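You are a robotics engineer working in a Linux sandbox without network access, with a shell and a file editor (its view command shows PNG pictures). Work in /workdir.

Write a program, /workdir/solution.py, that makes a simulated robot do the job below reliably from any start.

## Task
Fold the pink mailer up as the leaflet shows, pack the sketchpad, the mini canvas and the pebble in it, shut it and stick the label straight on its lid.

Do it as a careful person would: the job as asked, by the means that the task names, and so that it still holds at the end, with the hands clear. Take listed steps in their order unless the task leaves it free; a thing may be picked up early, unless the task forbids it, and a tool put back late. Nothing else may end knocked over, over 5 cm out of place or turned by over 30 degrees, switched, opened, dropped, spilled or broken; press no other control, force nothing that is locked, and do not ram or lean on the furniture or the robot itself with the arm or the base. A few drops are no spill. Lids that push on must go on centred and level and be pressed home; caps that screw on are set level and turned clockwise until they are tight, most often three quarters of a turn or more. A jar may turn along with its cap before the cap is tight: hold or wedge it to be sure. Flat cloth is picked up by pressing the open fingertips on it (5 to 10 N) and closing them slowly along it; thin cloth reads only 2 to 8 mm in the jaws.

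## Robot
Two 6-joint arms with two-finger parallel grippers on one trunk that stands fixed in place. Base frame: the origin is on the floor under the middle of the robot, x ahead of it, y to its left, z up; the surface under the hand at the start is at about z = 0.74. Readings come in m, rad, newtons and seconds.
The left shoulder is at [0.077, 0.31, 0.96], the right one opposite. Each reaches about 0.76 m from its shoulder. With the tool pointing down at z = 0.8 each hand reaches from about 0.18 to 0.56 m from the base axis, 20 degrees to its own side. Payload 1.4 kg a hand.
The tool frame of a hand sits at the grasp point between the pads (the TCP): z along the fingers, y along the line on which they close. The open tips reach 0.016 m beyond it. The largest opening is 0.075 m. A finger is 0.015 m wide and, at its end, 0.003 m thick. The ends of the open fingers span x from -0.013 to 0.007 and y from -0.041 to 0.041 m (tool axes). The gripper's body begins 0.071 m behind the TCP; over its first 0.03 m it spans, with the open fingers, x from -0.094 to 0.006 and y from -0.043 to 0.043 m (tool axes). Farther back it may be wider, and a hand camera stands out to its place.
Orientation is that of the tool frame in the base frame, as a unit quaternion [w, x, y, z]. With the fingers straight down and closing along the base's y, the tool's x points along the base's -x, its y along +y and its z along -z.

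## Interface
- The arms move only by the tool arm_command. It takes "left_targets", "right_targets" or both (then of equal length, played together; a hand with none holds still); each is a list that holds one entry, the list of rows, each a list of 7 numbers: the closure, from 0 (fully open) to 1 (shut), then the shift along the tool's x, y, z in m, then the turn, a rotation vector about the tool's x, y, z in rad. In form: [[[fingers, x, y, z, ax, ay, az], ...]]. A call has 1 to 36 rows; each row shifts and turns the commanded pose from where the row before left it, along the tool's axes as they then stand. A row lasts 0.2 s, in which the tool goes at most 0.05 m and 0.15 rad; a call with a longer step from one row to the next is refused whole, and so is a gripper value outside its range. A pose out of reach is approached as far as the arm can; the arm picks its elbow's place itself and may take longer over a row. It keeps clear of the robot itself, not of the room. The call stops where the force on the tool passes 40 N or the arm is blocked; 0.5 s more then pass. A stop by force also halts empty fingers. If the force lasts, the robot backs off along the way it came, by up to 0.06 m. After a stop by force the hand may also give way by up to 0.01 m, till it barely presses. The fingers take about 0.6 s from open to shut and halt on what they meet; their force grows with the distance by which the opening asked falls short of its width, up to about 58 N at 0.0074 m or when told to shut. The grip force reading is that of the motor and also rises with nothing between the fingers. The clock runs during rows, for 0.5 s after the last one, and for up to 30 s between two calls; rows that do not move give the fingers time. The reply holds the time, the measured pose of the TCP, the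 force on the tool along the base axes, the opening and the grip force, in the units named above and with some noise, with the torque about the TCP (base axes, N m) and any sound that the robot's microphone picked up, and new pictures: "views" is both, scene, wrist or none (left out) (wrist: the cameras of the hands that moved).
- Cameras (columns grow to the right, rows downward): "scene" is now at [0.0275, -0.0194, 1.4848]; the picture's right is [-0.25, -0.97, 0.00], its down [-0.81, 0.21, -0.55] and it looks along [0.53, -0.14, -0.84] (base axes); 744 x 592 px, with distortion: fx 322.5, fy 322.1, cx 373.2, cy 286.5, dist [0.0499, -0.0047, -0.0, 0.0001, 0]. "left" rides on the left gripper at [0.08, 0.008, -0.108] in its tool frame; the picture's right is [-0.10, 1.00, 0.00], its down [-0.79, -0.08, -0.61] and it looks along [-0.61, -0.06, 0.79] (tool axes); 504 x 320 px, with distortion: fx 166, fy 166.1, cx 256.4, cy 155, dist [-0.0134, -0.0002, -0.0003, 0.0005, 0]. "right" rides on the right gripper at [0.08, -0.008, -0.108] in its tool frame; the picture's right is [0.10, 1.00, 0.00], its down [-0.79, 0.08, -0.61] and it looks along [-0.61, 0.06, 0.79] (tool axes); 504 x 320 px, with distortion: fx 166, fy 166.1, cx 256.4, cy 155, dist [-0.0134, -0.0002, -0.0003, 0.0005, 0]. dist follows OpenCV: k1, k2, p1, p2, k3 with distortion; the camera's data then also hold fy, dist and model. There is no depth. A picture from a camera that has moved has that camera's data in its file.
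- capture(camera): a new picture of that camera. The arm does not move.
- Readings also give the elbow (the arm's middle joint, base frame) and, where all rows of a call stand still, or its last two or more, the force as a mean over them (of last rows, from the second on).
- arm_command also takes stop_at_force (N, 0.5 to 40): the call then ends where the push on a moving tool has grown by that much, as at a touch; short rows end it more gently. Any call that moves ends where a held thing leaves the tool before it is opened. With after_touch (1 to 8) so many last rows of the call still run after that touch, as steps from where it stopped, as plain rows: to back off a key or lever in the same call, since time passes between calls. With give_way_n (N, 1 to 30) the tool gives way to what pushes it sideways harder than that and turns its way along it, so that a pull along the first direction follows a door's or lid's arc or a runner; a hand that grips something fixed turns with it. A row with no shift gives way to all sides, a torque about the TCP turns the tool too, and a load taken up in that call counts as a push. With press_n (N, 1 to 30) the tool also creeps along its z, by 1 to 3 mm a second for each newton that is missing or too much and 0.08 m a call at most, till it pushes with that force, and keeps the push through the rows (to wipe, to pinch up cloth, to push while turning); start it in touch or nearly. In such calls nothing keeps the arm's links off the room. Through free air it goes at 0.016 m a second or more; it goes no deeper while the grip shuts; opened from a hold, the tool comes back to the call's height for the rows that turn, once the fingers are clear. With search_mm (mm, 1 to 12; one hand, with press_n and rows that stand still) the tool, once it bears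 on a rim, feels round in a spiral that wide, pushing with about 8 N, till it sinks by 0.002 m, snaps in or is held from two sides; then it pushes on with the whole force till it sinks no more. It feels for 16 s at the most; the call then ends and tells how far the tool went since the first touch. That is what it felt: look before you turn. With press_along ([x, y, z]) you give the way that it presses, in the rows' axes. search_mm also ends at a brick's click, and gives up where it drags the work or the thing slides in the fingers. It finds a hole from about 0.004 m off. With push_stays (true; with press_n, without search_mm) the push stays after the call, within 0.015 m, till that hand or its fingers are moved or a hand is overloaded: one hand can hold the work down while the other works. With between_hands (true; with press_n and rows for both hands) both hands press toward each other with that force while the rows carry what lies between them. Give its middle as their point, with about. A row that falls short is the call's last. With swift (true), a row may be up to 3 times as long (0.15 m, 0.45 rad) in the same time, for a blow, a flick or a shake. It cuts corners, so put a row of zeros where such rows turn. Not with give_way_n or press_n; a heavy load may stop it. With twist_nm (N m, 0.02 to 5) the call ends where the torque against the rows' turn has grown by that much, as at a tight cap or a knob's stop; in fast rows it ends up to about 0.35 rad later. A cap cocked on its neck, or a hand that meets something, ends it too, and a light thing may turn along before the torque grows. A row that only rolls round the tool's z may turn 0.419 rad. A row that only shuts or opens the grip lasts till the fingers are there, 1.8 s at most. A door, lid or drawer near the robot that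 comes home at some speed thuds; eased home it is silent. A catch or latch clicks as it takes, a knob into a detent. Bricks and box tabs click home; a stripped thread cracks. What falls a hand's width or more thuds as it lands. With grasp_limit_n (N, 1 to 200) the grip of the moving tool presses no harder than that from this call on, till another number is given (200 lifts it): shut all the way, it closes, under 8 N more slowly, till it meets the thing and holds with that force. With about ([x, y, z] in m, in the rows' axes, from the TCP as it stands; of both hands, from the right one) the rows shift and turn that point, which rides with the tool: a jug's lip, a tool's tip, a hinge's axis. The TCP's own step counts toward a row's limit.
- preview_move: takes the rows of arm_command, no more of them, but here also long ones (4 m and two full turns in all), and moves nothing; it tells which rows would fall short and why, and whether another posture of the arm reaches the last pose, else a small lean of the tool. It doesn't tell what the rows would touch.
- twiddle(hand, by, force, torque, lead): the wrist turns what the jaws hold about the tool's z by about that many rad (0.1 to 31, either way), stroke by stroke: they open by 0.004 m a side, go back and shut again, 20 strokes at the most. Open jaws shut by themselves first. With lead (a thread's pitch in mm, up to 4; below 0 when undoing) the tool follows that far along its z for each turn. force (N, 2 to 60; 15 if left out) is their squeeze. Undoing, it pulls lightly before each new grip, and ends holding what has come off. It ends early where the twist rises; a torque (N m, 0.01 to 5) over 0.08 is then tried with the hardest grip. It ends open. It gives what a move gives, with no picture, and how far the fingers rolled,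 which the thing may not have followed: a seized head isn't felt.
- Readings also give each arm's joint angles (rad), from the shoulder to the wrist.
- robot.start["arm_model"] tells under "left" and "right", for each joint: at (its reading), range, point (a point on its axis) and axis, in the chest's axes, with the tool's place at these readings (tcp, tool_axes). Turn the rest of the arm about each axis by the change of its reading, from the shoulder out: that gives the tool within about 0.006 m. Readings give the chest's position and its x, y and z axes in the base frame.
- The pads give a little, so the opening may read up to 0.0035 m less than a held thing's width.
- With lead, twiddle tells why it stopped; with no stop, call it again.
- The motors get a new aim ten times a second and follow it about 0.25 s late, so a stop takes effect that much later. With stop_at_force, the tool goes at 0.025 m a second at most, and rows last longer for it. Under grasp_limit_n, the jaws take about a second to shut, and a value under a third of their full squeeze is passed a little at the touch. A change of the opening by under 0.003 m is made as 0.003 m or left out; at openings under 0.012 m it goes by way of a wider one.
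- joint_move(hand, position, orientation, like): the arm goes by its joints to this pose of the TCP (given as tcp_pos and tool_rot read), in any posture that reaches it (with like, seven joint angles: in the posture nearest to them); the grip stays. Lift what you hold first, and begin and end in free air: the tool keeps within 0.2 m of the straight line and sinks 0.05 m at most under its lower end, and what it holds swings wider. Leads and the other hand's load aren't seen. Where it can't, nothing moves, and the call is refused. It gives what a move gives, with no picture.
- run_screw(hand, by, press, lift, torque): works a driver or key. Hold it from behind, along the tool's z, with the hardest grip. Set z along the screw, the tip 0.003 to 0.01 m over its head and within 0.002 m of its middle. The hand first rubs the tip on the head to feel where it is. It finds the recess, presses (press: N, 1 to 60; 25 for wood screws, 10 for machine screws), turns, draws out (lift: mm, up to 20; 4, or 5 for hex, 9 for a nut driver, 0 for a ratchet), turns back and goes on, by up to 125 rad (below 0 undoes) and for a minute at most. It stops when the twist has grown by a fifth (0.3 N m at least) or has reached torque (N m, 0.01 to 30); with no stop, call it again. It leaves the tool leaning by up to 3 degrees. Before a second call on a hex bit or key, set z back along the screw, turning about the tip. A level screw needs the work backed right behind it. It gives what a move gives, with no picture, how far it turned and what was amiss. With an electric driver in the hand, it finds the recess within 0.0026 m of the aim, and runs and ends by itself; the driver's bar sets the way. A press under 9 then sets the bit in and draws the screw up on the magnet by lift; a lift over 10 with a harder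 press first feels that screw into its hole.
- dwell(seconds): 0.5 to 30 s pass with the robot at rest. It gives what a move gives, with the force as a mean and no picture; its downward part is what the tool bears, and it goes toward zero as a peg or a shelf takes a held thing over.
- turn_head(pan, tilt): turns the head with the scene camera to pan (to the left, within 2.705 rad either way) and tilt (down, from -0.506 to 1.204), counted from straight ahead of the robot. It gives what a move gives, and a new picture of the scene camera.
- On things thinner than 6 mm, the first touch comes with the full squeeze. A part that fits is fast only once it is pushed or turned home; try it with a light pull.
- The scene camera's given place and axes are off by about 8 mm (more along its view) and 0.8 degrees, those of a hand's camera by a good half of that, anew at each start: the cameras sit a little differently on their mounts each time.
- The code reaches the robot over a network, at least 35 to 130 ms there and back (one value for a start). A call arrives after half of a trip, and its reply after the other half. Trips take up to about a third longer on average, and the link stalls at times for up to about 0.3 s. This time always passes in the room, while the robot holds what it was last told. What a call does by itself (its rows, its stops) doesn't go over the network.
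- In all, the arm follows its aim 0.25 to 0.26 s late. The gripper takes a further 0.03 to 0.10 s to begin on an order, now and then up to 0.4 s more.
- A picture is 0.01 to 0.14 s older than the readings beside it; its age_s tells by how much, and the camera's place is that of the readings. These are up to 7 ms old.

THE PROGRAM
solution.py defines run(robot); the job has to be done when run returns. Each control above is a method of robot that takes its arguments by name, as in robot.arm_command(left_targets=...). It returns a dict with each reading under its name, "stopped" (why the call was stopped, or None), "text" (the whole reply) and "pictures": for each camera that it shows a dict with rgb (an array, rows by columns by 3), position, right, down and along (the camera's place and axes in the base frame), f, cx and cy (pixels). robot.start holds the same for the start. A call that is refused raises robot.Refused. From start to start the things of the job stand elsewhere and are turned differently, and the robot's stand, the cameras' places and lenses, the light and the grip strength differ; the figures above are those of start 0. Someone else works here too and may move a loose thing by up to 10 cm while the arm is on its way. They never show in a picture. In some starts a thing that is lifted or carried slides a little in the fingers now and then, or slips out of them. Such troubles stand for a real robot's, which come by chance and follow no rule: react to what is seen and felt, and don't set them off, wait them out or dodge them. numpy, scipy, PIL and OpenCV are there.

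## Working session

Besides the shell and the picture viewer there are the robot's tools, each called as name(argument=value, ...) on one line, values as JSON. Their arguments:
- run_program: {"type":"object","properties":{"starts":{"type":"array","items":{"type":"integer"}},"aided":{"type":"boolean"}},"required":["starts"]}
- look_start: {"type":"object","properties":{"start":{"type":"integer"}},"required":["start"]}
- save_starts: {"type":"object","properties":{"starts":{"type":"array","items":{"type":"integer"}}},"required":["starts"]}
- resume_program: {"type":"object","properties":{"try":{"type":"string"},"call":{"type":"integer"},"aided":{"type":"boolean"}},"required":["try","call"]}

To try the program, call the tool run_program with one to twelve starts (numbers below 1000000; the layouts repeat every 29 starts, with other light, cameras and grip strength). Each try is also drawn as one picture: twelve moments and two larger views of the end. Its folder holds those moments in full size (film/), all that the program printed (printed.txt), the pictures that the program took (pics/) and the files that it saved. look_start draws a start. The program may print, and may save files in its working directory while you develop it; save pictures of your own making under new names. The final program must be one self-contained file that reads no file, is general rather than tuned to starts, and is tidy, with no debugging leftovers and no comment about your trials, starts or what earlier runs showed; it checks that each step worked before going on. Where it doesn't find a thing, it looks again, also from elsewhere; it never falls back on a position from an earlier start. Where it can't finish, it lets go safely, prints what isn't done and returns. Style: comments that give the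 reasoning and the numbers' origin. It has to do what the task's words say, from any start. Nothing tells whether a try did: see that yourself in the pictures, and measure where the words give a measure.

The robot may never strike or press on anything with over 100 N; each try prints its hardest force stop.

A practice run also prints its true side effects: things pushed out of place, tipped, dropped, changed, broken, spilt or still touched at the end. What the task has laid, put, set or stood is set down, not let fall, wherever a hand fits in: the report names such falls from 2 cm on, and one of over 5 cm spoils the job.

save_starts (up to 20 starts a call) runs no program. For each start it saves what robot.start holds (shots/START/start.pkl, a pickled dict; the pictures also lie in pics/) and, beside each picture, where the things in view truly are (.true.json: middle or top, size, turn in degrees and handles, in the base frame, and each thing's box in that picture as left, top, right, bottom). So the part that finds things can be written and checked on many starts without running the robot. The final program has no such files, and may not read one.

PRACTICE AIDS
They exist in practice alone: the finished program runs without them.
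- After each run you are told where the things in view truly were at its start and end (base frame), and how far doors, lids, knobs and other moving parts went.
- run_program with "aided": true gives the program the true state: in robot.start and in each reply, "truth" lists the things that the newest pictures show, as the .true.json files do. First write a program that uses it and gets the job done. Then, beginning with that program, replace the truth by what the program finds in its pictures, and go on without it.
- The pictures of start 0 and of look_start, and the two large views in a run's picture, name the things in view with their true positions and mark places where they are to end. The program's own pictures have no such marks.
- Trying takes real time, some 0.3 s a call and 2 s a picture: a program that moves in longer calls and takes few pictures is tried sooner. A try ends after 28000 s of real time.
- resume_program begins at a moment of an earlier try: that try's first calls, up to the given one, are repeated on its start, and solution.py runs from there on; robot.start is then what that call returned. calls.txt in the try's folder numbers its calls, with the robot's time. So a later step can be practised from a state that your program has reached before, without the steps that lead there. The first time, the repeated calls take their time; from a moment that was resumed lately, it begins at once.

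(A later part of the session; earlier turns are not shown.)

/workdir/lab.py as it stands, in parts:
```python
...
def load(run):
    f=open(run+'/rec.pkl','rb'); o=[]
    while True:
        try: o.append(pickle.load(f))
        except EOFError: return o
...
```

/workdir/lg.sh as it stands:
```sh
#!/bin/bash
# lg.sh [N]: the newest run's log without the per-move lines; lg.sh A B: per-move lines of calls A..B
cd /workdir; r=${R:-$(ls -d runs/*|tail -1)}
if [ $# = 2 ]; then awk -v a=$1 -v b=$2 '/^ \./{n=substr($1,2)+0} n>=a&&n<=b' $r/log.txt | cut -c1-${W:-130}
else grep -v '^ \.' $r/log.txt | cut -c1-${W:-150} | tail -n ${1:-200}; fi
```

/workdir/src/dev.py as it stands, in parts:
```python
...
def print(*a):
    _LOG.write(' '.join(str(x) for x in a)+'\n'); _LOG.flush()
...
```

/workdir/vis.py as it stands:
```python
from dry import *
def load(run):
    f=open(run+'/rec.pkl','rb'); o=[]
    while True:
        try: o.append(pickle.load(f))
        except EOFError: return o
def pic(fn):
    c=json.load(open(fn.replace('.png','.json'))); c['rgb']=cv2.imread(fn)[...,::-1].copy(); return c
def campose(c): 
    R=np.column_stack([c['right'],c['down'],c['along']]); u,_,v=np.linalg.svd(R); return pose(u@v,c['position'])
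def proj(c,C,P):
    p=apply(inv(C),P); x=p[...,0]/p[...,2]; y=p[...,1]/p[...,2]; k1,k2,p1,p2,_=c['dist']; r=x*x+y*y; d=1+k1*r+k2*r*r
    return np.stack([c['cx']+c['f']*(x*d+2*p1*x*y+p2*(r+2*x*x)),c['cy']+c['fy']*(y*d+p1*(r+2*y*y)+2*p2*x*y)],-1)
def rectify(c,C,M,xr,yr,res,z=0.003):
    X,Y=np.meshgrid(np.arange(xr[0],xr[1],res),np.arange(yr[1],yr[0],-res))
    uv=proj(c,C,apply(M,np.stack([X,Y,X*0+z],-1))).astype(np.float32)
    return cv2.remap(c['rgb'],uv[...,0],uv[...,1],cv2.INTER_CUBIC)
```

```bash
cd /workdir; cat src/shut.py src/label.py exp.py; cat exp_051.py; cat dry.py lab.py
```

```text
def on_lid(lid, along, depth=0):
    """(Y, Z) of the point so far along the lid from its hinge and so deep on its inner side."""
    return np.array([.059 - along * sin(lid) - depth * cos(lid), .064 + along * cos(lid) - depth * sin(lid)])

def on_wing(s, lid, wing, along, r, off):
    return np.r_[s * (.082 + r * cos(wing) + off * sin(wing)), on_lid(lid, along, r * sin(wing) - off * cos(wing))]

def on_tuck(lid, tuck, r, off=0):
    return on_lid(lid, .1151 + r * cos(tuck) + off * sin(tuck), r * sin(tuck) - off * cos(tuck))

def glance(G, A, s, lean):
    """Looks at the box from beside its lid."""
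    G.jump(A, way(G.box.frame, [s * .17, .04, .15], FRONT, (s * lean, 0)))
    look(G, A, .006, loose={'lid': 3, 'tuck': 6, ('wing', -s): 6})

def sweep(first, last):
    """The wing's angles on its way, each with the lid's yield and the force that it takes there."""
    fresh = first < 15
    return [dict(wing=a, lid=fresh * np.interp(a, (0, 24, 50, 90), (2, 12, 7, 0)), speed=.07,
                 force=np.interp(a, (0, 24, 50, 100), (2, 5.5, 4, 3.5) if fresh else (1, 2, 3, 3.5)))
            for a in np.linspace(first, last, 2 + round((last - first) / 14))]

def fold_wing(G, A, s, lean, pitch=0):
    box = G.box
    def W(wing, off=.005, r=.042, force=0, up=0, lid=0, **k):
        return way(box.frame, on_wing(s, box.angle['lid'] + lid, wing, .048 + up, r, off), FRONT,
                   (s * lean, np.interp(wing, (50, 105), (pitch, -18))), gap=0,
                   push=force * np.array([-s * sin(wing), -cos(wing), 0]), **k)
    glance(G, A, s, lean)
    w0 = box.angle['wing', s]
    G.move(A, W(w0, .025, .085, up=.03), W(w0, .022, speed=.1), *[W(**k) for k in sweep(w0, 126)], W(126, force=5, wait=1))
    G.say('wing', A.side)
    G.move(A, W(95), W(60, .008), W(50, .03, up=.03), W(40, .05, .06, up=.06))
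    box.angle['wing', s] = 62
    look(G, A, .004, loose={'lid': 3, ('wing', s): 10}, guesses=[{('wing', s): a} for a in (62, 35, 0)])

def fold_tuck(G, A, s, slant, last):
    box = G.box
    def W(lid, tuck, gap=0, back=0, **k):
        F = box.frame @ pose(rot([np.radians(lid + tuck), 0, 0]), [s * .056, *on_tuck(lid, tuck, .02)])
        return Way(F @ pose(axes([-s * cos(slant), 0, -sin(slant)], x=[0, 0, -1])), TIP + [0, 0, back], gap, **k)
    glance(G, A, s, 45)
    lid = box.angle['lid']
    G.jump(A, W(lid, 0, back=.11))
    G.move(A, W(lid, 0, .05, .09, wait=1), squeeze=200)
    G.move(A, W(lid, 0, .045, .04, wait=1))
    G.move(A, trimmed(G, A, W(lid, 0, .045, speed=.1)))
    G.clasp(A, 0)
    G.move(A, *[W(lid - 6 * u, last * u, turn=.55) for u in np.linspace(0, 1, 7)[1:]])
    G.say('tuck', A.side)
    rest = rest_after(last)
    G.move(A, W(lid, (rest + last) / 2), W(lid, rest), W(lid, rest, .03), W(lid, rest, .03, .1))
    G.say('tuck rest', A.side)
    box.angle['tuck'] = rest

def at_pinch(box, s, lean, twist, lid, X, depth, gap, along, push=(0, 0, 0), **k):
    """The waypoint with the front finger's pad so deep on the lid's inner side and the other finger behind the lid."""
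    F = box.frame @ pose(rot([0, 0, math.radians(s * twist)]), [s * X, *on_lid(lid, along, depth)])
    w = way(F, [0, 0, 0], (-s, 0, 0), (s * lean, 0), FRONT, gap, **k)
    w.push = box.frame[:3, :3] @ np.asarray(push, float)
    return w

def pinch_wing(G, A, s, lean, twist, tight=.014):
    box = G.box
    def W(wing, off=.005, r=.04, force=0, lid=0, up=0, **k):
        return at_pinch(box, s, lean, twist, box.angle['lid'] + lid, .082 + r * cos(wing) + off * sin(wing), r * sin(wing) - off * cos(wing), .062,
                        np.interp(wing, (40, 100), (.054, .064)) + up, force * np.array([-s * sin(wing), -cos(wing), 0]), **k)
    w0 = box.angle['wing', s]
    G.jump(A, W(w0, .015, .085, up=.05))
    G.move(A, W(w0, .015, .085, up=.045, wait=1), squeeze=200)
    look(G, A, .006, loose={'lid': 3, 'tuck': 6, ('wing', -s): 6, ('wing', s): 6})
    w0, lid = box.angle['wing', s], box.angle['lid']
    V = lambda X, depth, gap, along=.064, **k: at_pinch(box, s, lean, twist, lid, X, depth, gap, along, **k)
    G.move(A, W(w0, .022, .07, up=.02), W(w0, .022, speed=.1), *[W(**k) for k in sweep(w0, 108)], V(.066, .042, .046, push=(-3 * s, 0, 0), wait=1),
           V(.048, .037, .038, push=(-6 * s, 0, 0), speed=.06, wait=1))
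    G.say('narrow', A.side)
    G.move(A, V(.042, tight - .0015, tight, speed=.05, wait=2))
    G.say('pinched', A.side)
    G.move(A, V(.05, .036, .046, speed=.08), V(.062, .064, OPEN, speed=.1), V(.1, .064, OPEN, .08), V(.14, .064, OPEN, .11, wait=1))
    G.say('rest', A.side)
    box.angle['wing', s] = 92

def pinch_tuck(G, A, X, cam, lean):
    box = G.box
    def V(depth, gap, along, lid=0, **k):
        return way(box.frame, [X, *on_lid(box.angle['lid'] + lid, along, depth)], (cam, 0, 0), (lean, 0), FRONT, gap, **k)
    def W(tuck, off=.003, r=.04, force=0, gap=OPEN, **k):
        return V(r * sin(tuck) - off * cos(tuck), gap, .1151 + r * cos(tuck) + off * sin(tuck), push=force * np.array([0, -cos(tuck), -sin(tuck)]), **k)
    G.jump(A, W(45, .04))
    G.move(A, W(45, .035, wait=1), squeeze=200)
    G.move(A, W(45, .012, speed=.1), *[W(a, force=f, lid=l, speed=.07) for a, f, l in ((55, 1, 0), (80, 3, 3), (100, 5, 0), (120, 7, 0))],
           W(135, force=8, speed=.06, wait=1))
    G.say('down', A.side)
    G.move(A, W(135, force=7, gap=.04, wait=1))
    G.say('narrow', A.side)
    G.move(A, V(.015, .018, .075, push=DOWNWARD(5), speed=.06), V(.002, .004, .07, grip=0, push=DOWNWARD(2), wait=3))
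    G.say('pinched', A.side)
    G.move(A, V(.03, .04, .085, speed=.08), V(.045, .06, .115, speed=.08), V(.045, .06, .16, wait=1))
    G.say('rest', A.side)
    box.angle['tuck'] = 94

def pack(G, A, name, turn, pitch, X, Y, off=0):
    place, width = G.items[name]
    def W(F, up, gap, **k):
        return way(F, [0, -off, .0035 + .005 * sin(pitch) + up], FRONT, (0, -pitch), gap=gap, **k)
    F = on_table(*place[:2], place[2] + turn) @ pose(p=[0, 0, .006])
    slot = lambda: G.box.frame @ pose(p=[X, Y, CARD])
    G.jump(A, W(F, .1, OPEN))
    G.move(A, W(F, .03, width + .02), W(F, .022, width + .02, speed=.08, wait=1), squeeze=200)
    G.move(A, trimmed(G, A, W(F, 0, width + .02, speed=.04)))
    G.clasp(A, 0, 15)
    G.move(A, W(F, .03, 0, speed=.1), W(F, .14, 0))
    if not G.rehearsing and not G.robot.fake and A.opening < .04: return print("missed")
    G.jump(A, W(slot(), .11, 0))
    G.move(A, W(slot(), .09, 0, wait=1))
    look(G, A, .008, loose={'lid': 5})
    G.move(A, W(slot(), .075, 0, wait=1))
    G.move(A, trimmed(G, A, W(slot(), .026, 0, speed=.08)), W(slot(), 0, 0, speed=.04, push=DOWNWARD(2)))
    G.clasp(A, width + .007)
    G.move(A, W(slot(), .03, width + .007, speed=.08), W(slot(), .11, width + .007))
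    G.say('packed', A.side)
    if not G.rehearsing: print(name, f3(apply(inv(G.robot.mailer()), G.robot.tr[name]['centre'])), G.robot.tr[name]['yaw'] - G.box.place[2])

def shut_lid(G, A, X, cam, lean, r=.024):
    """One fingertip on the lid's back and the other on the tuck flap, which it bends till it passes inside the front wall."""
    box = G.box
    def W(lid, tuck, off=0, up=0, force=0, **k):
        q = on_tuck(lid, tuck, r, .002) + [0, up]
        return pair(box.frame, np.r_[X, q + [r * sin(tuck) + .003 + off, 0]], np.r_[X, q], (cam, 0, 0), (lean, 0, 0), .5, push=DOWNWARD(force), **k)
    def wedge(lid, tuck, force, **k):
        p, q = on_lid(lid, .1151 - r, -.002), on_tuck(lid, tuck, r, .002)
        return pair(box.frame, np.r_[X, p], np.r_[X, q], (cam, 0, 0), (lean, 0, 0), .5, push=DOWNWARD(force), speed=.07, turn=.45, **k)
    def V(lid, along, pitch, gap=OPEN, off=0, **k):
        p = on_lid(lid, along, -.002 - off)
        return pair(box.frame, np.r_[X, p], np.r_[X, p - polar(gap, -pitch)], (cam, 0, 0), (lean, 0, 0), **k)
    lid, tuck = box.angle['lid'], box.angle['tuck']
    G.jump(A, W(lid, tuck, .025, .055))
    G.move(A, W(lid, tuck, .025, .05, wait=1), squeeze=200)
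    look(G, A, .006, loose={'lid': 3, 'tuck': 2, ('wing', -1): 4, ('wing', 1): 4})
    lid = box.angle['lid']
    G.move(A, W(lid, tuck, .025, .012), *[W(lid + a, t, o, force=f, speed=.06) for a, t, o, f in ((0, tuck, .025, 0), (4, 70, .02, 3), (8, 95, .012, 5), (10, 115, .003, 6.5))],
           wedge(lid + 12, 126, 7, wait=1))
    G.say('down', A.side)
    G.move(A, *[wedge(a, 126, f) for a, f in ((20, 8), (30, 6))])
    G.say('30', A.side)
    G.move(A, wedge(42, 128, 4), wedge(54, 128, 3))
    G.say('54', A.side)
    G.move(A, wedge(62, 128, 3), wedge(72, 124, 3))
    G.say('72', A.side)
    G.move(A, V(74, .088, -30, .04, push=DOWNWARD(3), speed=.05), V(78, .088, -12, .05, push=DOWNWARD(3), speed=.05))
    G.say('78', A.side)
    G.move(A, V(90, .088, -8, .05, push=DOWNWARD(5), speed=.04), V(90, .088, -8, .05, push=DOWNWARD(12), wait=2))
    G.say('shut', A.side)
    G.move(A, V(90, .088, -8, .05, off=.003, speed=.05), V(90, .088, -8, .05, off=.03, speed=.05), V(90, .088, -8, .05, off=.12))
    G.say('left', A.side)
    box.angle.update({'lid': 90, 'tuck': 90, ('wing', -1): 90, ('wing', 1): 90})

def at_label(F, spot, heading, tilt, cam, gap=0, back=0, up=0, **k):
    """The waypoint with the jaws across the label's faces at spot; the fingers head so many degrees left of its long axis."""
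    ahead = np.array([-sin(heading), cos(heading), 0])
    z = ahead * cos(tilt) - [0, 0, sin(tilt)]
    return Way(F @ pose(axes(z, x=cam * np.cross([0, 0, 1], ahead)), np.r_[spot, up] - back * ahead), TIP, gap, **k)

def pick_label(G, A, F, spot, heading, tilt, cam):
    W = lambda *a, **k: at_label(F, spot, heading, tilt, cam, *a, **k)
    G.jump(A, W(.03, .07, .06))
    G.move(A, W(.03, .04, .004, wait=1), squeeze=200)
    G.say('before', A.side)
    G.move(A, trimmed(G, A, W(.03, speed=.06)))
    G.say('at', A.side)
    G.clasp(A, 0, 15)
    G.say('grip', A.side, 'scene')
    pull = lambda y, z, **k: at_label(F @ pose(p=[0, y, z]), spot, heading, tilt, cam, **k)
    G.move(A, pull(-.015, .006, speed=.03))
    G.say('pull', A.side, 'scene')
    G.move(A, pull(-.07, .02, speed=.05))
    G.say('off', A.side, 'scene')
    G.move(A, pull(-.07, .08))
@guarded
def run(robot):
    G=begin(robot); L,R=G.arms; G.quiet=True; G.robot.label=1
    def lay(G,flip,tilt):
        F=G.box.frame@pose(rot([0,0,math.radians(flip-6)]),[.02,0,.066])
        W=lambda up,gap=0,back=0,**k: at_label(F,(.018,-.03),65,tilt,-1,gap,back,up,**k)
        G.jump(L,W(.1)); G.move(L,W(.055,wait=1)); G.say('hover','left','scene')
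        if not G.rehearsing and not G.robot.fake:
            t=G.robot.tr['label']; M=G.robot.mailer(); e=apply(M,[.02,0,0])-t['centre']; d=0
            print('err',f3(e),d,t); F[:2,3]+=e[:2]; F[:3,:3]=rot([0,0,math.radians(d)])@F[:3,:3]
        G.move(L,W(.055,wait=1)); G.say('hover','left','scene')
        G.move(L,W(.025,speed=.04)); G.say('25','left','scene')
        G.move(L,W(.008,speed=.04)); G.say('8','left','scene')
        P=lambda X,Y,up,**k: way(G.box.frame,[X,Y,.066+up],(1,0,0),(25,0),gap=0,**k)
        sy=cos(flip)
        G.jump(R,P(.03,.015*sy,.1)); G.move(R,P(.03,.015*sy,.04,wait=1)); G.say('over','right')
        G.move(R,P(.03,.015*sy,.012),P(.03,.015*sy,0,speed=.03),P(.03,.015*sy,0,push=DOWNWARD(8))); G.say('pressed','left','right')
        G.clasp(L,.012); G.say('opened','left')
        G.move(L,W(.012,.012,.04,speed=.03)); G.say('drawn','left','right')
        G.move(L,W(.06,.012,.07)); G.move(R,P(.03,.015*sy,.005),P(.03,.015*sy,.07)); G.say('free','right','scene'); G.mark('laid')
    G.first(lay,[(f,t) for t in (20,25) for f in (205,215,225)])
@guarded
def run(robot):
    G=begin(robot); L,R=G.arms; G.quiet=True
    if G.robot.fake: G.box.place[:]=(.432,-.136,-91)
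    look(G,None,.005)
    for A,s in ((L,-1),(R,1)):
        for cam,lean in (((0,-1,0),(s*30,-10)),((s,0,0),(s*10,-30)),((-s,-1,0),(s*30,-30))):
            w=way(G.box.frame,[s*.12,-.05,.15],cam,lean)
            if G.feasible(lambda G:G.jump(A,w)): G.jump(A,w); look(G,A,.0005)
        park(G,A)
    G.first(hold_side,[(L,-1,-.02,p,(.385,-.11,-130)) for p in (-25,-32,-40)])(); park(G,L)
    def item(n,w):
        G.robot.angles('scene'); t=G.robot.tr; G.items={n:((*t[n]['centre'][:2],t[n]['yaw']),w)}; return n
    n=item('sketchpad',.052); G.first(pack,[(L,n,a,30,-.034,.006) for a in (0,180)])
    n=item('mini canvas',.05); G.first(pack,[(L,n,a,35,.033,.028,.008) for a in (0,90,180,270)])
    n=item('pebble',.052); G.first(pack,[(L,n,a,17,.033,-.023) for a in range(150,360,30)])
    if not G.robot.fake and G.robot.tr[n]['centre'][1]>0: park(G,L); n=item('pebble',.052); G.first(pack,[(L,n,a,17,.033,-.023) for a in range(180,500,30)])
    park(G,L); G.mark('packed')
    let=G.first(hold_side,[(L,-1,-.02,p,(.39,-.14,-118)) for p in (-25,-32,-40)])
    G.first(fold_wing,[(R,1,a) for a in (45,30,50)])
    park(G,R); let(); park(G,L); G.mark('wing1')
    let=G.first(hold_side,[(R,1,-.025,p,(.44,-.18,-80)) for p in (-35,-32)])
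    G.first(fold_tuck,[(L,-1,sl,a) for a in (122,115,108) for sl in (0,10)])
    park(G,L); carry(G,R,(.41,-.14,-75)); press(G,R,8)
    G.first(fold_wing,[(L,-1,a) for a in (50,45)])
    park(G,L); carry(G,R,(.40,-.08,-92)); let(); park(G,R); G.mark('wings')
    G.first(lower_lid,[(a,) for a in (38,45,30,22)])
    park(G,L); park(G,R); G.mark('lowered')
    let=G.first(brace,[(R,1,a) for a in (25,40)])
    G.first(push_tuck,[(L,-.025,-1,-a) for a in (20,35)])
    park(G,L); let(); park(G,R); G.say('end')
"""Kinematics-only stand-in for the robot: checks reach of a program offline."""
import sys, pickle, json, numpy as np
exec(open('src/kin.py').read())
def truth(i):
    t={}
    for c in ['scene','left','right']:
        for x in json.load(open(f'shots/{i}/pics/000_{c}.true.json'))['things']: t[x['name']]=x
    import os
    if os.environ.get('MAILER'):
        x,y,a=map(float,os.environ['MAILER'].split(',')); t['pink mailer']['centre'][:2]=[x,y]; t['pink mailer']['yaw']=a
    return list(t.values())
RAD=np.array([.05,.05,.06,.05,.04,.063,.044,.047,.047,.05,.022,.03,.006])
RADB=np.array([.063,.044,.047,.047,.009,-.002,.018,-.01])
def spheres(ch,q):
    T,p,a=ch.fk(q,True); sh,el,wr,yw=p[1],p[2],p[3],p[4]
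    return np.array([sh+(el-sh)*u for u in (.3,.6)]+[el]+[el+(wr-el)*u for u in (.33,.66)]+[wr,apply(T,[-.044,0,-.166]),yw]+list(apply(T,[[-.044,0,-.125],[-.044,0,-.085],[.08,0,-.108],[-.022,0,-.04],[-.003,0,0]])))
def arm_gap(ch,q):
    A,B=spheres(ch['left'],q['left']),spheres(ch['right'],q['right'])
    return (np.linalg.norm(A[:,None]-B[None],axis=2)-RAD[:,None]-RAD[None]).min()
def body_gap(ch,q):
    P=spheres(ch,q)[5:]; P[:,1]=-abs(P[:,1]); lo=np.array([-1,-.461,.847]); hi=np.array([.201,.461,.86])
    d1=np.linalg.norm(np.maximum(0,np.maximum(lo-P,P-hi)),axis=1)
    d2=np.hypot(np.maximum(0,np.hypot(P[:,0]-.06,P[:,1]+.3)-.086),np.maximum(0,np.maximum(.88-P[:,2],P[:,2]-.938)))
    return (np.minimum(np.minimum(d1,d2),np.hypot(P[:,0],P[:,1])-.08)-RADB).min()
class Fake:
    class Refused(Exception): pass
    def __init__(S,i,verbose=True):
        S.start=pickle.load(open(f'shots/{i}/start.pkl','rb')); S.start['truth']=truth(i); r=S.start
        chest = pose(np.array(r['chest axes']).T, r['chest position'])
        S.ch={s:Chain(r['arm_model'][s],chest) for s in ('left','right')}
        S.q={s:S.ch[s].at.copy() for s in S.ch}; S.T={s:S.ch[s].fk(S.q[s]) for s in S.ch}
        S.n=0; S.v=verbose; S.g={'left':0,'right':0}
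    def reply(S,stopped=None):
        r=dict(S.start); r['stopped']=stopped; r['text']=''; r['t']=S.n
        for s in S.ch:
            x,y,z,w=Rot.from_matrix(S.T[s][:3,:3]).as_quat()
            r[s+'_tcp_pos']=S.T[s][:3,3].tolist(); r[s+'_tool_rot']=[w,x,y,z]
            r[s+'_joint angles']=np.insert(S.q[s],2,0).tolist()
        return r
    def arm_command(S,left_targets=None,right_targets=None,stop_at_force=None,**k):
        S.n+=1; stopped=None
        for s,rows in (('left',left_targets),('right',right_targets)):
            if not rows: continue
            worst=0; margin=9; cb=ca=9
            for row in rows[0]:
                S.T[s]=S.T[s]@pose(rot(row[4:]),row[1:4])
                S.q[s],e=S.ch[s].ik(S.T[s],S.q[s]); worst=max(worst,e)
                m=np.minimum(S.q[s]-S.ch[s].lim[:,0],S.ch[s].lim[:,1]-S.q[s]); margin=min(margin,m.min())
                o=0.0375*(1-row[0])
                if stop_at_force and apply(S.T[s],[[0,o,.016],[0,-o,.016]])[:,2].min()<0.741: stopped='force'; break
                cb=min(cb,body_gap(S.ch[s],S.q[s])); ca=min(ca,arm_gap(S.ch,S.q))
            _,pts,_=S.ch[s].fk(S.q[s],True)
            if S.v: sys.stdout.write('%d %s tcp %s q %s wrist %s %s\n'%(S.n,s[0],np.round(S.T[s][:3,3],3),np.round(S.q[s],2),np.round(pts[3],2),'FAIL %.3f'%worst if worst>1e-3 else ('tight' if margin<.1 else '')+(' BODY %.3f'%cb if cb<.015 else '')+(' ARMS %.3f'%ca if ca<.015 else '')))
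        return S.reply(stopped)
    def joint_move(S,hand,position,orientation,like=None):
        w,x,y,z=orientation; S.T[hand]=pose(Rot.from_quat([x,y,z,w]).as_matrix(),position); S.q[hand]=S.ch[hand].ik(S.T[hand],np.array(like)[Chain.USED])[0]; S.n+=1
        return S.reply()
    def capture(S,**k): return S.reply()
    def dwell(S,**k): return S.reply()
    def turn_head(S,**k): return S.reply()
    def preview_move(S,**k): return S.reply()
if __name__=='__main__':
    g={}; exec(open('solution.py').read(),g); g['run'](Fake(int(sys.argv[1])))
"""offline helpers: pictures of aided runs with their truth"""
import glob,json,pickle,re,sys,time
for f in ('kin','motion','model','sight'): exec(open(f'/workdir/src/{f}.py').read())
from montage import montage
np.set_printoptions(precision=1,suppress=True,linewidth=150)
TRUE={'front wall':'front','back wall':'back','lid':'lid','tuck flap':'tuck'}
for w,s in(('left',-1),('right',1)):
    for a,b in {'front ear':'front ear','back ear':'back ear','outer wall':'outer','wall top':'top','inner wall':'inner','lid wing':'wing'}.items(): TRUE[w+' '+a]=(b,s)
def load(run):
    f=open(run+'/rec.pkl','rb'); o=[]
    while True:
        try: o.append(pickle.load(f))
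        except EOFError: return o
def pic(fn):
    c=json.load(open(fn.replace('.png','.json'))); c['rgb']=cv2.imread(fn)[...,::-1].copy(); return c
def shots(run,ang=None):
    """yields (file, camera, reply, mailer truth, angles, which angles are fresh)"""
    files=sorted(glob.glob(run+'/pics/*.png')); ang=np.zeros(len(NAMES)) if ang is None else ang; m=None
    js=[json.load(open(f.replace('.png','.json'))) for f in files]; used=set()
    last={}
    for n,k,r in load(run):
        last.update(r); r=dict(last,truth=r.get('truth'),pictures=r['pictures'])
        fresh=np.zeros(len(NAMES),bool)
        for t in r.get('truth') or []:
            if t['name']=='pink mailer': m=t
            if 'now' in t and t['name'][12:] in TRUE: i=NAMES.index(TRUE[t['name'][12:]]); ang[i]=t['now']; fresh[i]=True
        for c,p in r['pictures'].items():
            for f,j in zip(files,js):
                if f not in used and f.endswith(c+'.png') and np.allclose(j['position'],p['position'],atol=2e-4) and abs(j.get('age_s',0)-p.get('age_s',j.get('age_s',0)))<2e-3:
                    used.add(f); yield f,c,r,m,ang.copy(),fresh; break
def overlay(v,info,z=2):
    im=cv2.resize(v.rgb[...,::-1].astype(np.uint8),None,fx=z,fy=z,interpolation=cv2.INTER_CUBIC)
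    if info is not None:
        for p,h in zip(info[1],info[2]): cv2.circle(im,tuple(np.round(((p+.5)*z-.5)*16).astype(int)),20,(0,255,255) if h else (255,0,0),-1,cv2.LINE_AA,4)
    return im
def mount(run,c):
    r=load(run)[0][2]; p=r['pictures'].get(c)
    if p is None: return mount(glob.glob('/workdir/runs/027_'+run.split('_')[-1])[0],c)
    return inv(read_pose(r,c))@pose(axes(p['along'],x=p['right']),p['position'])
```

```bash
cd /workdir; for r in 027_start7 034 036 037 038 049 056 062; do d=$(ls -d runs/${r}* | head -1); echo "## $d"; sed -n '/^@guarded/,$p;' $d/solution.py | grep -v '^STATE=\|^import base64' | cut -c1-220 | head -40; done; sed -n '/^def run/,$p' runs/027_start7/solution.py | cut -c1-220 | head -40
```

```text
## runs/027_start7
## runs/034_start7
## runs/036_start7
@guarded
def run(robot):
    robot=Rec(robot); G=Rig(robot); L,R=G.arms
    if robot.fake: park(G,L)
    from_truth(G,fe=78,be=78,o=42,i=20,t=1,front=35,back=38)
    letR=G.first(raise_wall,[(R,1,1,p,-42,98,True) for p in (25,20,15)])
    letL=G.first(hold_ear,[(L,-1,p) for p in (-33,-38,-43)]); letR(); G.say('handed','left')
    let=G.first(capture,[(R,1,p) for p in (12,20)])
    letL(); G.say('alone','left','right')
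    if not robot.fake and min(true_angles(G)['front'],true_angles(G)['back'])<80: return
    let2=G.first(roll_side,[(L,-1,-.012,p) for p in (-18,-25,-32)]); G.say('','scene')
    let2(); G.say('off','left'); 
## runs/037_start7
@guarded
def run(robot):
    robot=Rec(robot); G=Rig(robot); L,R=G.arms
    if robot.fake: park(G,L)
    from_truth(G,fe=78,be=78,o=42,i=20,t=1,front=35,back=38)
    letR=G.first(raise_wall,[(R,1,1,p,-42,98,True) for p in (25,20,15)])
    letL=G.first(hold_ear,[(L,-1,p) for p in (-33,-38,-43)]); letR(); G.say('handed','left')
    let=G.first(capture,[(R,1,p) for p in (0,6,12)])
    letL(); G.say('alone','left','right')
    if not robot.fake and min(true_angles(G)['front'],true_angles(G)['back'])<80: return
    let2=G.first(roll_side,[(L,-1,-.012,p) for p in (-18,-25,-32)]); G.say('','scene')
    let2(); G.say('off','left'); 
## runs/038_start7
@guarded
def run(robot):
    G=begin(robot,163); L,R=G.arms
    if G.robot.fake: park(G,L)
    from_truth(G,fe=78,be=78,o=42,i=20,t=1,front=35,back=38)
    letR=G.first(raise_wall,[(R,1,1,p,-42,98,True) for p in (25,20,15)])
    letL=G.first(hold_ear,[(L,-1,p) for p in (-33,-38,-43)]); letR(); G.say('handed','left')
    G.first(capture,[(R,1,p) for p in (0,6,12)])
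    letL(); G.say('alone','left','right'); G.mark('alone')
    G.first(roll_side,[(L,-1,-.012,p) for p in (-18,-25,-32)]); G.say('','scene')
    withdraw(G,L,.03,.1); G.say('off','left'); 
## runs/049_start7
@guarded
def run(robot):
    G=begin(robot); L,R=G.arms
    G.first(crease_top,[(L,-1,-.03,p,a) for a in (34,28) for p in (-8,-15,-22,-30)]); G.mark('creased')
    G.first(roll_side,[(L,-1,-.015,p) for p in (-18,-25,-32)]); G.mark('rolled')
    if not G.robot.fake and true_angles(G)['top',-1]<85: return
    withdraw(G,R,.06,.1); park(G,R); G.say('left done','left'); G.mark('left')
    let=G.first(hold_side,[(L,-1,-.012,p,(.42,-.15,-90)) for p in (-25,-32)])
    G.box.angle.update({ear(-1,1):80,ear(1,1):80})
    G.first(crease_top,[(R,1,-.03,p,a) for a in (34,28) for p in (-8,-15,-22)]); G.mark('creased2')
    G.first(roll_side,[(R,1,-.015,p) for p in (-22,-30,-15)])
    let(); withdraw(G,R,.03,.08); park(G,L); park(G,R); G.say('box','scene'); G.mark('box')

## runs/056_start7
@guarded
def run(robot):
    G=begin(robot); L,R=G.arms; G.quiet=True
    TW=[(40,t) for t in (12,16,8,20,4)]
    let=G.first(hold_side,[(R,1,-.025,p,(.44,-.18,-80)) for p in (-35,-32)])
    G.first(fold_tuck,[(L,-1,sl,a) for a in (115,108) for sl in (0,10)])
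    park(G,L); carry(G,R,(.375,-.08,-90)); press(G,R,8); G.mark('tuck1')
    G.first(pinch_wing,[(L,-1,*a) for a in TW])
    park(G,L); let(); park(G,R); G.mark('wing1')
    let=G.first(hold_side,[(L,-1,-.025,p,(.385,-.1,-103)) for p in (-35,-30,-40)])
    G.first(pinch_wing,[(R,1,*a) for a in TW])
    park(G,R); G.mark('wing2')
    G.first(pinch_tuck,[(R,1,a,0) for a in (25,40,10)])
    park(G,R); let(); park(G,L); G.mark('tuck2')
    G.first(shut_lid,[(R,.0,c,l) for c in (1,-1) for l in (0,15,30)])
    park(G,R); G.robot.dwell(seconds=3); G.say('end')

## runs/062_start7
@guarded
def run(robot):
    G=begin(robot); L,R=G.arms; G.quiet=True
    G.first(shut_lid,[(R,.0,c,l) for c in (1,-1) for l in (15,25,35,5)])
    G.robot.dwell(seconds=3); G.say('end','right','scene')

def run(robot):
    robot=Rec(robot); G=Rig(robot); last=G.right
    for s,x,y in ((1,.09,-.088),(1,.09,.088),(1,.1631,0),(-1,.09,.088),(-1,.09,-.088),(-1,.1631,0)):
        A,W=choose_straddle(G,robot.mailer(),s,x,y)
        if A is not last: park(G,last); last=A
        G.jump(A,W(0,0,OPEN,.075))
        if y: ok=ratchet(G,A,W,.0557,robot); overbend(G,A,W,44,robot); print('EAR',ok,robot.angles(A.side))
        else: first_stroke(G,A,W,.062,45); G.move(A,W(-.009,0,OPEN,.075)); print('INNER',robot.angles(A.side))
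    print('real',time.time()-_T0, G.reply['t'])
```

View /workdir/start0/pics/000_scene.png

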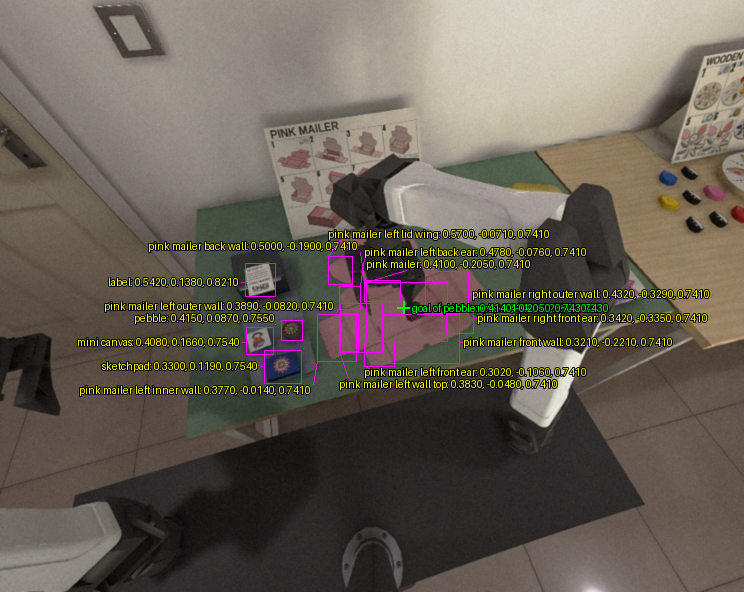

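```bash
cd /workdir; for r in 028 030 033 034 035; do d=$(ls -d runs/${r}* | head -1); echo "## $d"; sed -n '/^def run(robot):/,$p;' $d/solution.py | grep -v '^STATE=\|^import base64' | cut -c1-200 | head -22; done; R=runs/034_start7 ./lg.sh 40 | cut -c1-170
```

```text
## runs/028_start7
def run(robot):
    robot=Rec(robot); G=Rig(robot); L,R=G.arms; park(G,R); print(robot.angles('scene')); M=robot.mailer()
    let=G.first(hold_base,[(R,M,.02,(15,p)) for p in PITCHES])
    G.first(hook_flap,[(L,M,-1,p) for p in PITCHES]); G.say('rest','left')
    let(); park(G,R); M=robot.mailer()
    let=G.first(hold_base,[(L,M,-.02,(-20,p)) for p in PITCHES])
    G.first(hook_flap,[(R,M,1,p) for p in PITCHES]); G.say('rest','right')
    W=G.first(raise_wall,[(R,M,1,1,p) for p in PITCHES]); G.say('back','right')
    G.move(R,W(90,0,.03),W(70,.06,.03),squeeze=200); G.say('rest','right')
    let(); park(G,L); park(G,R); G.say('','scene'); M=robot.mailer()
    let=G.first(hold_base,[(R,M,.03,(10,p)) for p in PITCHES])
    W=G.first(raise_wall,[(L,M,-1,-1,p) for p in PITCHES]); G.say('front','left','scene')
    print('real',time.time()-_T0, G.reply['t'])
## runs/030_start7
def run(robot):
    robot=Rec(robot); G=Rig(robot); L,R=G.arms
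    lift_off(G,L); park(G,L); park(G,R); print(robot.angles('scene')); M=robot.mailer()
    to=pose(rot([0,0,math.radians(-80)]),[.415,-.135,.74]); now=lambda: to if robot.fake else robot.mailer()
    G.first(drag,[(R,M,1,1,p,to) for p in PITCHES]); G.say('dragged','right'); M=now(); park(G,R)
    let=G.first(hold_base,[(L,M,.015,(-35,p)) for p in PITCHES])
    G.first(pull_wall,[(R,M,1,1,p) for p in (0,-6,-12)]); G.say('rest','right'); M=now()
    G.first(pull_wall,[(R,M,1,-1,p) for p in (-12,-6)]); G.say('rest','right'); M=now()
    let(); park(G,L); G.say('free','right'); M=now()
    let=G.first(capture,[(R,M,1,44,p) for p in (0,10,-10,20)]); G.say('','scene'); M=now()
    let2=G.first(roll_side,[(L,M,-1,-.012,p) for p in (-18,-25,-32)]); G.say('','scene')
    let2(); G.say('off','left'); 
    print('real',time.time()-_T0, G.reply['t'])
## runs/033_start7
def run(robot):
    robot=Rec(robot); G=Rig(robot); L,R=G.arms
    lift_off(G,L); park(G,L); park(G,R); from_truth(G,fe=78,be=78,o=44,i=20,t=1)
    G.first(drag,[(R,1,1,p,(.39,-.13,-105)) for p in PITCHES])
    G.first(raise_wall,[(R,1,-1,p,25) for p in (-35,-30,-25,-20,-15)]); park(G,R)
    if G.box.angle['front']<30 and not robot.fake: return
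    let=G.first(hold_base,[(L,-.02,(-25,p)) for p in PITCHES])
    G.first(raise_wall,[(R,1,1,p,-42) for p in (25,20,15,10,5,0,-5)])
    if G.box.angle['back']<30 and not robot.fake: return
    let(); park(G,L)
    let=G.first(capture,[(R,1,p) for p in (0,10,-10,20)]); G.say('','scene')
    let2=G.first(roll_side,[(L,-1,-.012,p) for p in (-18,-25,-32)]); G.say('','scene')
    let2(); G.say('off','left'); 
    print('real',time.time()-_T0, G.reply['t'])
## runs/034_start7
def run(robot):
    robot=Rec(robot); G=Rig(robot); L,R=G.arms
    lift_off(G,L); park(G,L); park(G,R); from_truth(G,fe=78,be=78,o=44,i=20,t=1)
    G.first(drag,[(R,1,1,p,(.425,-.135,-80)) for p in PITCHES])
    G.first(raise_wall,[(R,1,-1,p,25) for p in (-40,-35,-30,-25,-20,-15)])
    if G.box.angle['front']<35 and not robot.fake: return
    G.first(drag,[(R,1,1,p,(.40,-.12,-128)) for p in PITCHES])
    G.first(raise_wall,[(R,1,1,p,-42) for p in (35,30,25,20,15,10,5,0,-5)])
    if G.box.angle['back']<35 and not robot.fake: return
    let=G.first(capture,[(R,1,p) for p in (0,10,-10,20)]); G.say('','scene')
    let2=G.first(roll_side,[(L,-1,-.012,p) for p in (-18,-25,-32)]); G.say('','scene')
    let2(); G.say('off','left'); 
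    print('real',time.time()-_T0, G.reply['t'])
## runs/035_start7
def run(robot):
    robot=Rec(robot); G=Rig(robot); L,R=G.arms
    if robot.fake: park(G,L)
    from_truth(G,fe=78,be=78,o=42,i=20,t=1,front=35,back=38)
    G.first(capture,[(R,1,-1,p,False) for p in (0,10,-10,20)])
    let=G.first(capture,[(R,1,1,p) for p in (15,10,20,0)]); G.say('','scene')
    if not robot.fake and min(true_angles(G)['front'],true_angles(G)['back'])<80: return
    let2=G.first(roll_side,[(L,-1,-.012,p) for p in (-18,-25,-32)]); G.say('','scene')
    let2(); G.say('off','left'); 
drag ['right', 1, 1, -8, (0.425, -0.135, -80)]
look7 r  228/54 dm[-1 1 -1] E[-0 -0 1][-1 -0 -1] 
look9 r  232/42 dm[-1 1 -1] E[0 -0 1][-1 -0 -1] 
raise_wall ['right', 1, -1, -25, 25]
look12 r  319/78 dm[-1 -3 -1] E[-0 1 0][-1 -1 -1] front=2(0) Rfe=80(78)
stroke FW=48 LBE=79 LFE=77 LOW=40 RBE=80 RFE=89 RIW=19 ROW=42 RWT=1 m=[431 -139 741]/-78.0/0
stroke FW=64 LBE=79 LFE=77 LOW=40 RBE=80 RFE=90 RIW=19 ROW=42 RWT=1 m=[432 -143 742]/-78.0/0
stroke FW=76 LFE=77 LOW=40 RBE=80 RFE=90 RIW=19 ROW=42 RWT=1 m=[431 -143 741]/-78.0/0
look24 r  323/59 dm[-3 -0 -1] E[0 1 -0][-1 -1 -1] front=36(35) Rfe=80(80)
drag ['right', 1, 1, -8, (0.4, -0.12, -128)]
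look27 r  250/34 dm[-2 2 -1] E[0 1 0][-1 -0 -1] 
look29 r  247/35 dm[3 3 -1] E[0 1 -0][-1 0 -1] 
raise_wall ['right', 1, 1, 30, -42]
look32 r  236/35 dm[2 3 -1] E[0 1 -0][-1 1 -1] back=-1(0) Rbe=79(80)
stroke BW=70 FW=35 LBE=79 RBE=90 RFE=80 RIW=19 ROW=42 RWT=1 m=[398 -124 741]/-126.0/0
stroke BW=92 FW=35 LBE=87 RBE=89 RFE=80 RIW=19 ROW=42 RWT=1 m=[399 -123 741]/-126.0/0
look41 r  218/69 dm[1 3 -1] E[-0 1 -1][-1 1 -1] back=37(38) Rbe=80(80)
capture ['right', 1, 0]
look44 r  258/111 dm[-1 -1 -1] E[-1 1 -1][-1 -0 -1] front=45(35) back=38(38) Rfe=76(80) Rbe=79(80)
front BW=38 FW=87 LBE=80 RBE=80 RFE=95 RIW=19 ROW=42 RWT=1 m=[399 -123 741]/-126.0/0
both BW=32 FW=44 RBE=35 RFE=53 RIW=18 RLW=1 ROW=31 m=[485 -149 772]/165.0/32
 BW=32 FW=44 RBE=35 RFE=53 RIW=18 RLW=1 ROW=31 m=[485 -149 772]/165.0/32
roll_side ['left', -1, -0.012, -25]
look52 l BAD 24/186 dm[-87 25 -292] E[0 0 0][0 0 0] front=88(43) back=88(32) Lo=40 Li=21 Rfe=86(53) Rbe=86(35) Ro=42(31)
level BW=32 FW=48 LFE=78 RBE=35 RFE=50 RIW=18 RLW=1 ROW=31 m=[486 -150 773]/165.0/32
down BW=18 FW=71 LFE=78 RBE=34 RFE=64 RIW=18 RLW=1 ROW=32 m=[487 -151 758]/163.0/16
shut BW=19 FW=59 LFE=78 RBE=34 RFE=64 RIW=18 RLW=1 ROW=32 m=[487 -153 759]/163.0/17
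pushed BW=17 FW=62 LFE=78 RBE=34 RFE=64 RIW=18 RLW=1 ROW=32 m=[486 -151 756]/163.0/15
eased BW=26 FW=45 LFE=78 RBE=38 RFE=64 RIW=18 RLW=1 ROW=34 m=[486 -165 767]/159.0/26
 BW=26 FW=45 LBE=79 LFE=78 LOW=38 RBE=38 RFE=64 RIW=18 RLW=1 ROW=34 m=[486 -165 767]/159.0/26
off BW=26 FW=45 LBE=79 LFE=78 RBE=38 RFE=64 RIW=18 RLW=1 ROW=34 m=[486 -166 767]/159.0/26
real 140.02982783317566 362.0
```

```bash
cd /workdir; cat topview.py | head -40; python3 - <<'P'
import json,glob
for i in range(20):
    t={}
    for c in ['scene','left','right']:
        for x in json.load(open(f'shots/{i}/pics/000_{c}.true.json'))['things']: t[x['name']]=x
    f=lambda n: '%s(%.2f %.2f %4.0f)'%(n[:2],*t[n]['centre'][:2],t[n].get('yaw',0)) if n in t else n[:2]+'?'
    print(i,*[f(n) for n in ('pink mailer','label','sketchpad','pebble')])
print([ (k,v.get('size')) for k,v in t.items() if not k.startswith('pink mailer ')])
P
```

```text
from vis import *
exec(open('src/model.py').read())
def top(i,res=.0028):
    c=pic(f'shots/{i}/pics/000_scene.png'); C=campose(c)
    M=pose(rot([0,0,-np.pi/2]),[0,0,.74])   # X = -y, Y = x
    xr=(-.55,.75); yr=(.15,.95)
    im=rectify(c,C,M,xr,yr,res,0)[...,::-1].copy()
    px=lambda P:np.round(np.c_[(-P[:,1]-xr[0])/res,(yr[1]-P[:,0])/res]).astype(np.int32)
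    t={x['name']:x for x in truth(i)}
    if 'pink mailer' in t:
        m=t['pink mailer']; F=on_table(*m['centre'][:2],m['yaw'])
        for o in OUTLINES: cv2.polylines(im,[px(apply(F,np.c_[o,0*o[:,0]]))],True,(255,255,255),1)
    for n in ('sketchpad','mini canvas','pebble','label feeder'):
        if n in t:
            a,b=np.array(t[n]['size'][:2])/2; F=on_table(*t[n]['centre'][:2],t[n]['yaw'])
            cv2.polylines(im,[px(apply(F,[[a,b,0],[-a,b,0],[-a,-b,0],[a,-b,0]]))],True,(0,255,255),1)
    cv2.circle(im,tuple(px(np.array([[.41,-.13]]))[0].tolist()),3,(0,0,255),-1)
    cv2.putText(im,str(i),(5,20),0,.7,(0,0,255),2)
    return im
ims=[top(i) for i in range(20)]
cv2.imwrite('m1.png',np.vstack([np.hstack(ims[r*4:r*4+4]) for r in range(5)]))
0 pi(0.41 -0.20  -80) la(0.54 0.14  -85) sk(0.33 0.12    3) pe(0.41 0.09   95)
1 pi(0.45 -0.23  -37) la(0.52 0.17  -79) sk(0.31 0.13    9) pe(0.40 0.10  101)
2 pi(0.41 -0.36 -116) la(0.50 0.09 -107) sk(0.29 0.15  -19) pe(0.36 0.09   73)
3 pi(0.34 -0.19  -92) la(0.36 0.13   83) sk(0.58 0.10  171) pe(0.50 0.15  -97)
4 pi(0.46 -0.24 -112) la(0.49 0.11  121) sk(0.68 0.23 -151) pe(0.58 0.22  -59)
5 pi(0.40 -0.13  -70) la(0.62 0.19 -102) sk(0.41 0.23  -14) pe(0.49 0.18   78)
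6 pi(0.44 -0.24  -72) la(0.50 0.16  125) sk(0.67 0.28 -147) pe(0.58 0.27  -55)
7 pi(0.43 -0.15  -77) la(0.61 0.25 -128) sk(0.45 0.38  -40) pe(0.49 0.30   52)
8 pi(0.44 -0.14 -110) la(0.62 0.24 -109) sk(0.41 0.31  -21) pe(0.48 0.25   71)
9 pi(0.47 -0.22 -129) la(0.60 0.12 -101) sk(0.40 0.17  -13) pe(0.47 0.11   79)
10 pi(0.37 -0.21 -151) la(0.56 0.11  172) sk(0.59 0.32 -100) pe(0.54 0.24   -8)
11 pi(0.42 -0.18  -61) la(0.60 0.12  -95) sk(0.38 0.13   -7) pe(0.46 0.09   85)
12 pi(0.34 -0.22 -108) la(0.51 0.18  -83) sk(0.30 0.16    5) pe(0.38 0.13   97)
13 pi(0.39 -0.26  -72) la(0.62 0.03  -95) sk(0.40 0.05   -7) pe(0.48 0.00   85)
14 pi(0.46 -0.23 -140) la(0.61 0.15  -97) sk(0.40 0.18   -9) pe(0.47 0.13   83)
15 pi(0.41 -0.39  -49) la(0.45 0.15  -18) sk(0.38 -0.06   70) pe(0.45 0.01  162)
16 pi(0.36 -0.22  -56) la(0.34 0.11  109) sk(0.54 0.18 -163) pe(0.45 0.19  -71)
17 pi(0.34 -0.27 -105) la(0.55 0.09  -79) sk(0.34 0.05    9) pe(0.43 0.03  101)
18 pi(0.36 -0.12  -74) la(0.38 0.25  121) sk(0.56 0.36 -151) pe(0.47 0.35  -59)
19 pi(0.38 -0.34  -59) la(0.55 0.08  -76) sk(0.34 0.03   12) pe(0.43 0.01  104)
[('pink mailer', [0.186, 0.118, 0.003]), ('sketchpad', [0.052, 0.073, 0.016]), ('mini canvas', [0.05, 0.05, 0.016]), ('pebble', [0.052, 0.052, 0.018]), ('label', [0.06, 0.085, 0.0])]
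```

```bash
cd /workdir; python3 topview.py; python3 - <<'P'
import pickle,numpy as np
np.set_printoptions(precision=4,suppress=True,linewidth=150)
for i in (0,5,11):
    r=pickle.load(open(f'shots/{i}/start.pkl','rb'))
    m=r['arm_model']['left']
    print(r['chest position'],r['chest axes'],r['head pan, tilt'],r['left_tcp_pos'],r['right_tcp_pos'])
print({k:np.array(v) for k,v in m.items()})
print(r.keys())
P
```

```text
[0.0002, 0.0001, 0.96] [[1.0, 0.0004, 0.0], [-0.0004, 1.0, 0.0], [0.0, 0.0, 1.0]] [-0.258, 0.99] [0.2678, 0.4556, 0.9616] [0.3104, -0.1235, 0.963]
[-0.0, 0.0001, 0.9598] [[1.0, 0.0, 0.0], [0.0, 1.0, 0.0], [0.0, 0.0, 1.0]] [0.093, 1.014] [0.3421, 0.1987, 0.9637] [0.2682, -0.0436, 0.9643]
[-0.0, 0.0001, 0.9599] [[1.0, 0.0, 0.0], [0.0, 1.0, 0.0], [0.0, 0.0, 1.0]] [-0.112, 0.88] [0.2641, 0.459, 0.9915] [0.3519, -0.1771, 0.964]
{'at': array([-0.5625,  0.0787,  0.    ,  1.6982,  1.3572,  1.5837, -0.5609]), 'range': array([[-2.5831,  3.0194],
       [-1.5359,  2.0595],
       [ 0.    ,  0.    ],
       [ 0.0349,  3.0543],
       [-1.5359,  1.5359],
       [ 0.0349,  3.1067],
       [-2.0595,  2.0595]]), 'point': array([[ 0.06  ,  0.3   , -0.0409],
       [ 0.0769,  0.3106,  0.    ],
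       [ 0.0769,  0.3106,  0.    ],
       [ 0.0945,  0.3217,  0.2632],
       [ 0.3077,  0.4562,  0.2718],
       [ 0.3416,  0.4776,  0.1981],
       [ 0.3082,  0.457 ,  0.1625]]), 'axis': array([[ 0.    ,  0.    , -1.    ],
       [-0.5334,  0.8459,  0.    ],
       [ 0.    ,  0.    ,  0.    ],
       [-0.5334,  0.8459,  0.    ],
       [-0.5334,  0.8459,  0.    ],
       [ 0.8459,  0.5333,  0.0074],
       [ 0.0006, -0.0148,  0.9999]]), 'slides': array([False, False, False, False, False, False, False]), 'tcp': array([0.2641, 0.4589, 0.0315]), 'tool_axes': array([[-1.    , -0.0017,  0.0005],
       [-0.0017,  0.9999,  0.0148],
       [-0.0006,  0.0148, -0.9999]])}
dict_keys(['stopped', 'text', 't', 'left_tcp_pos', 'left_tool_rot', 'left_force', 'left_moment', 'left_opening', 'left_finger_force', 'left_joint angles', 'left_elbow', 'right_tcp_pos', 'right_tool_rot', 'right_force', 'right_moment', 'right_opening', 'right_finger_force', 'right_joint angles', 'right_elbow', 'chest position', 'chest axes', 'head pan, tilt', 'pictures', 'arm_model'])
```

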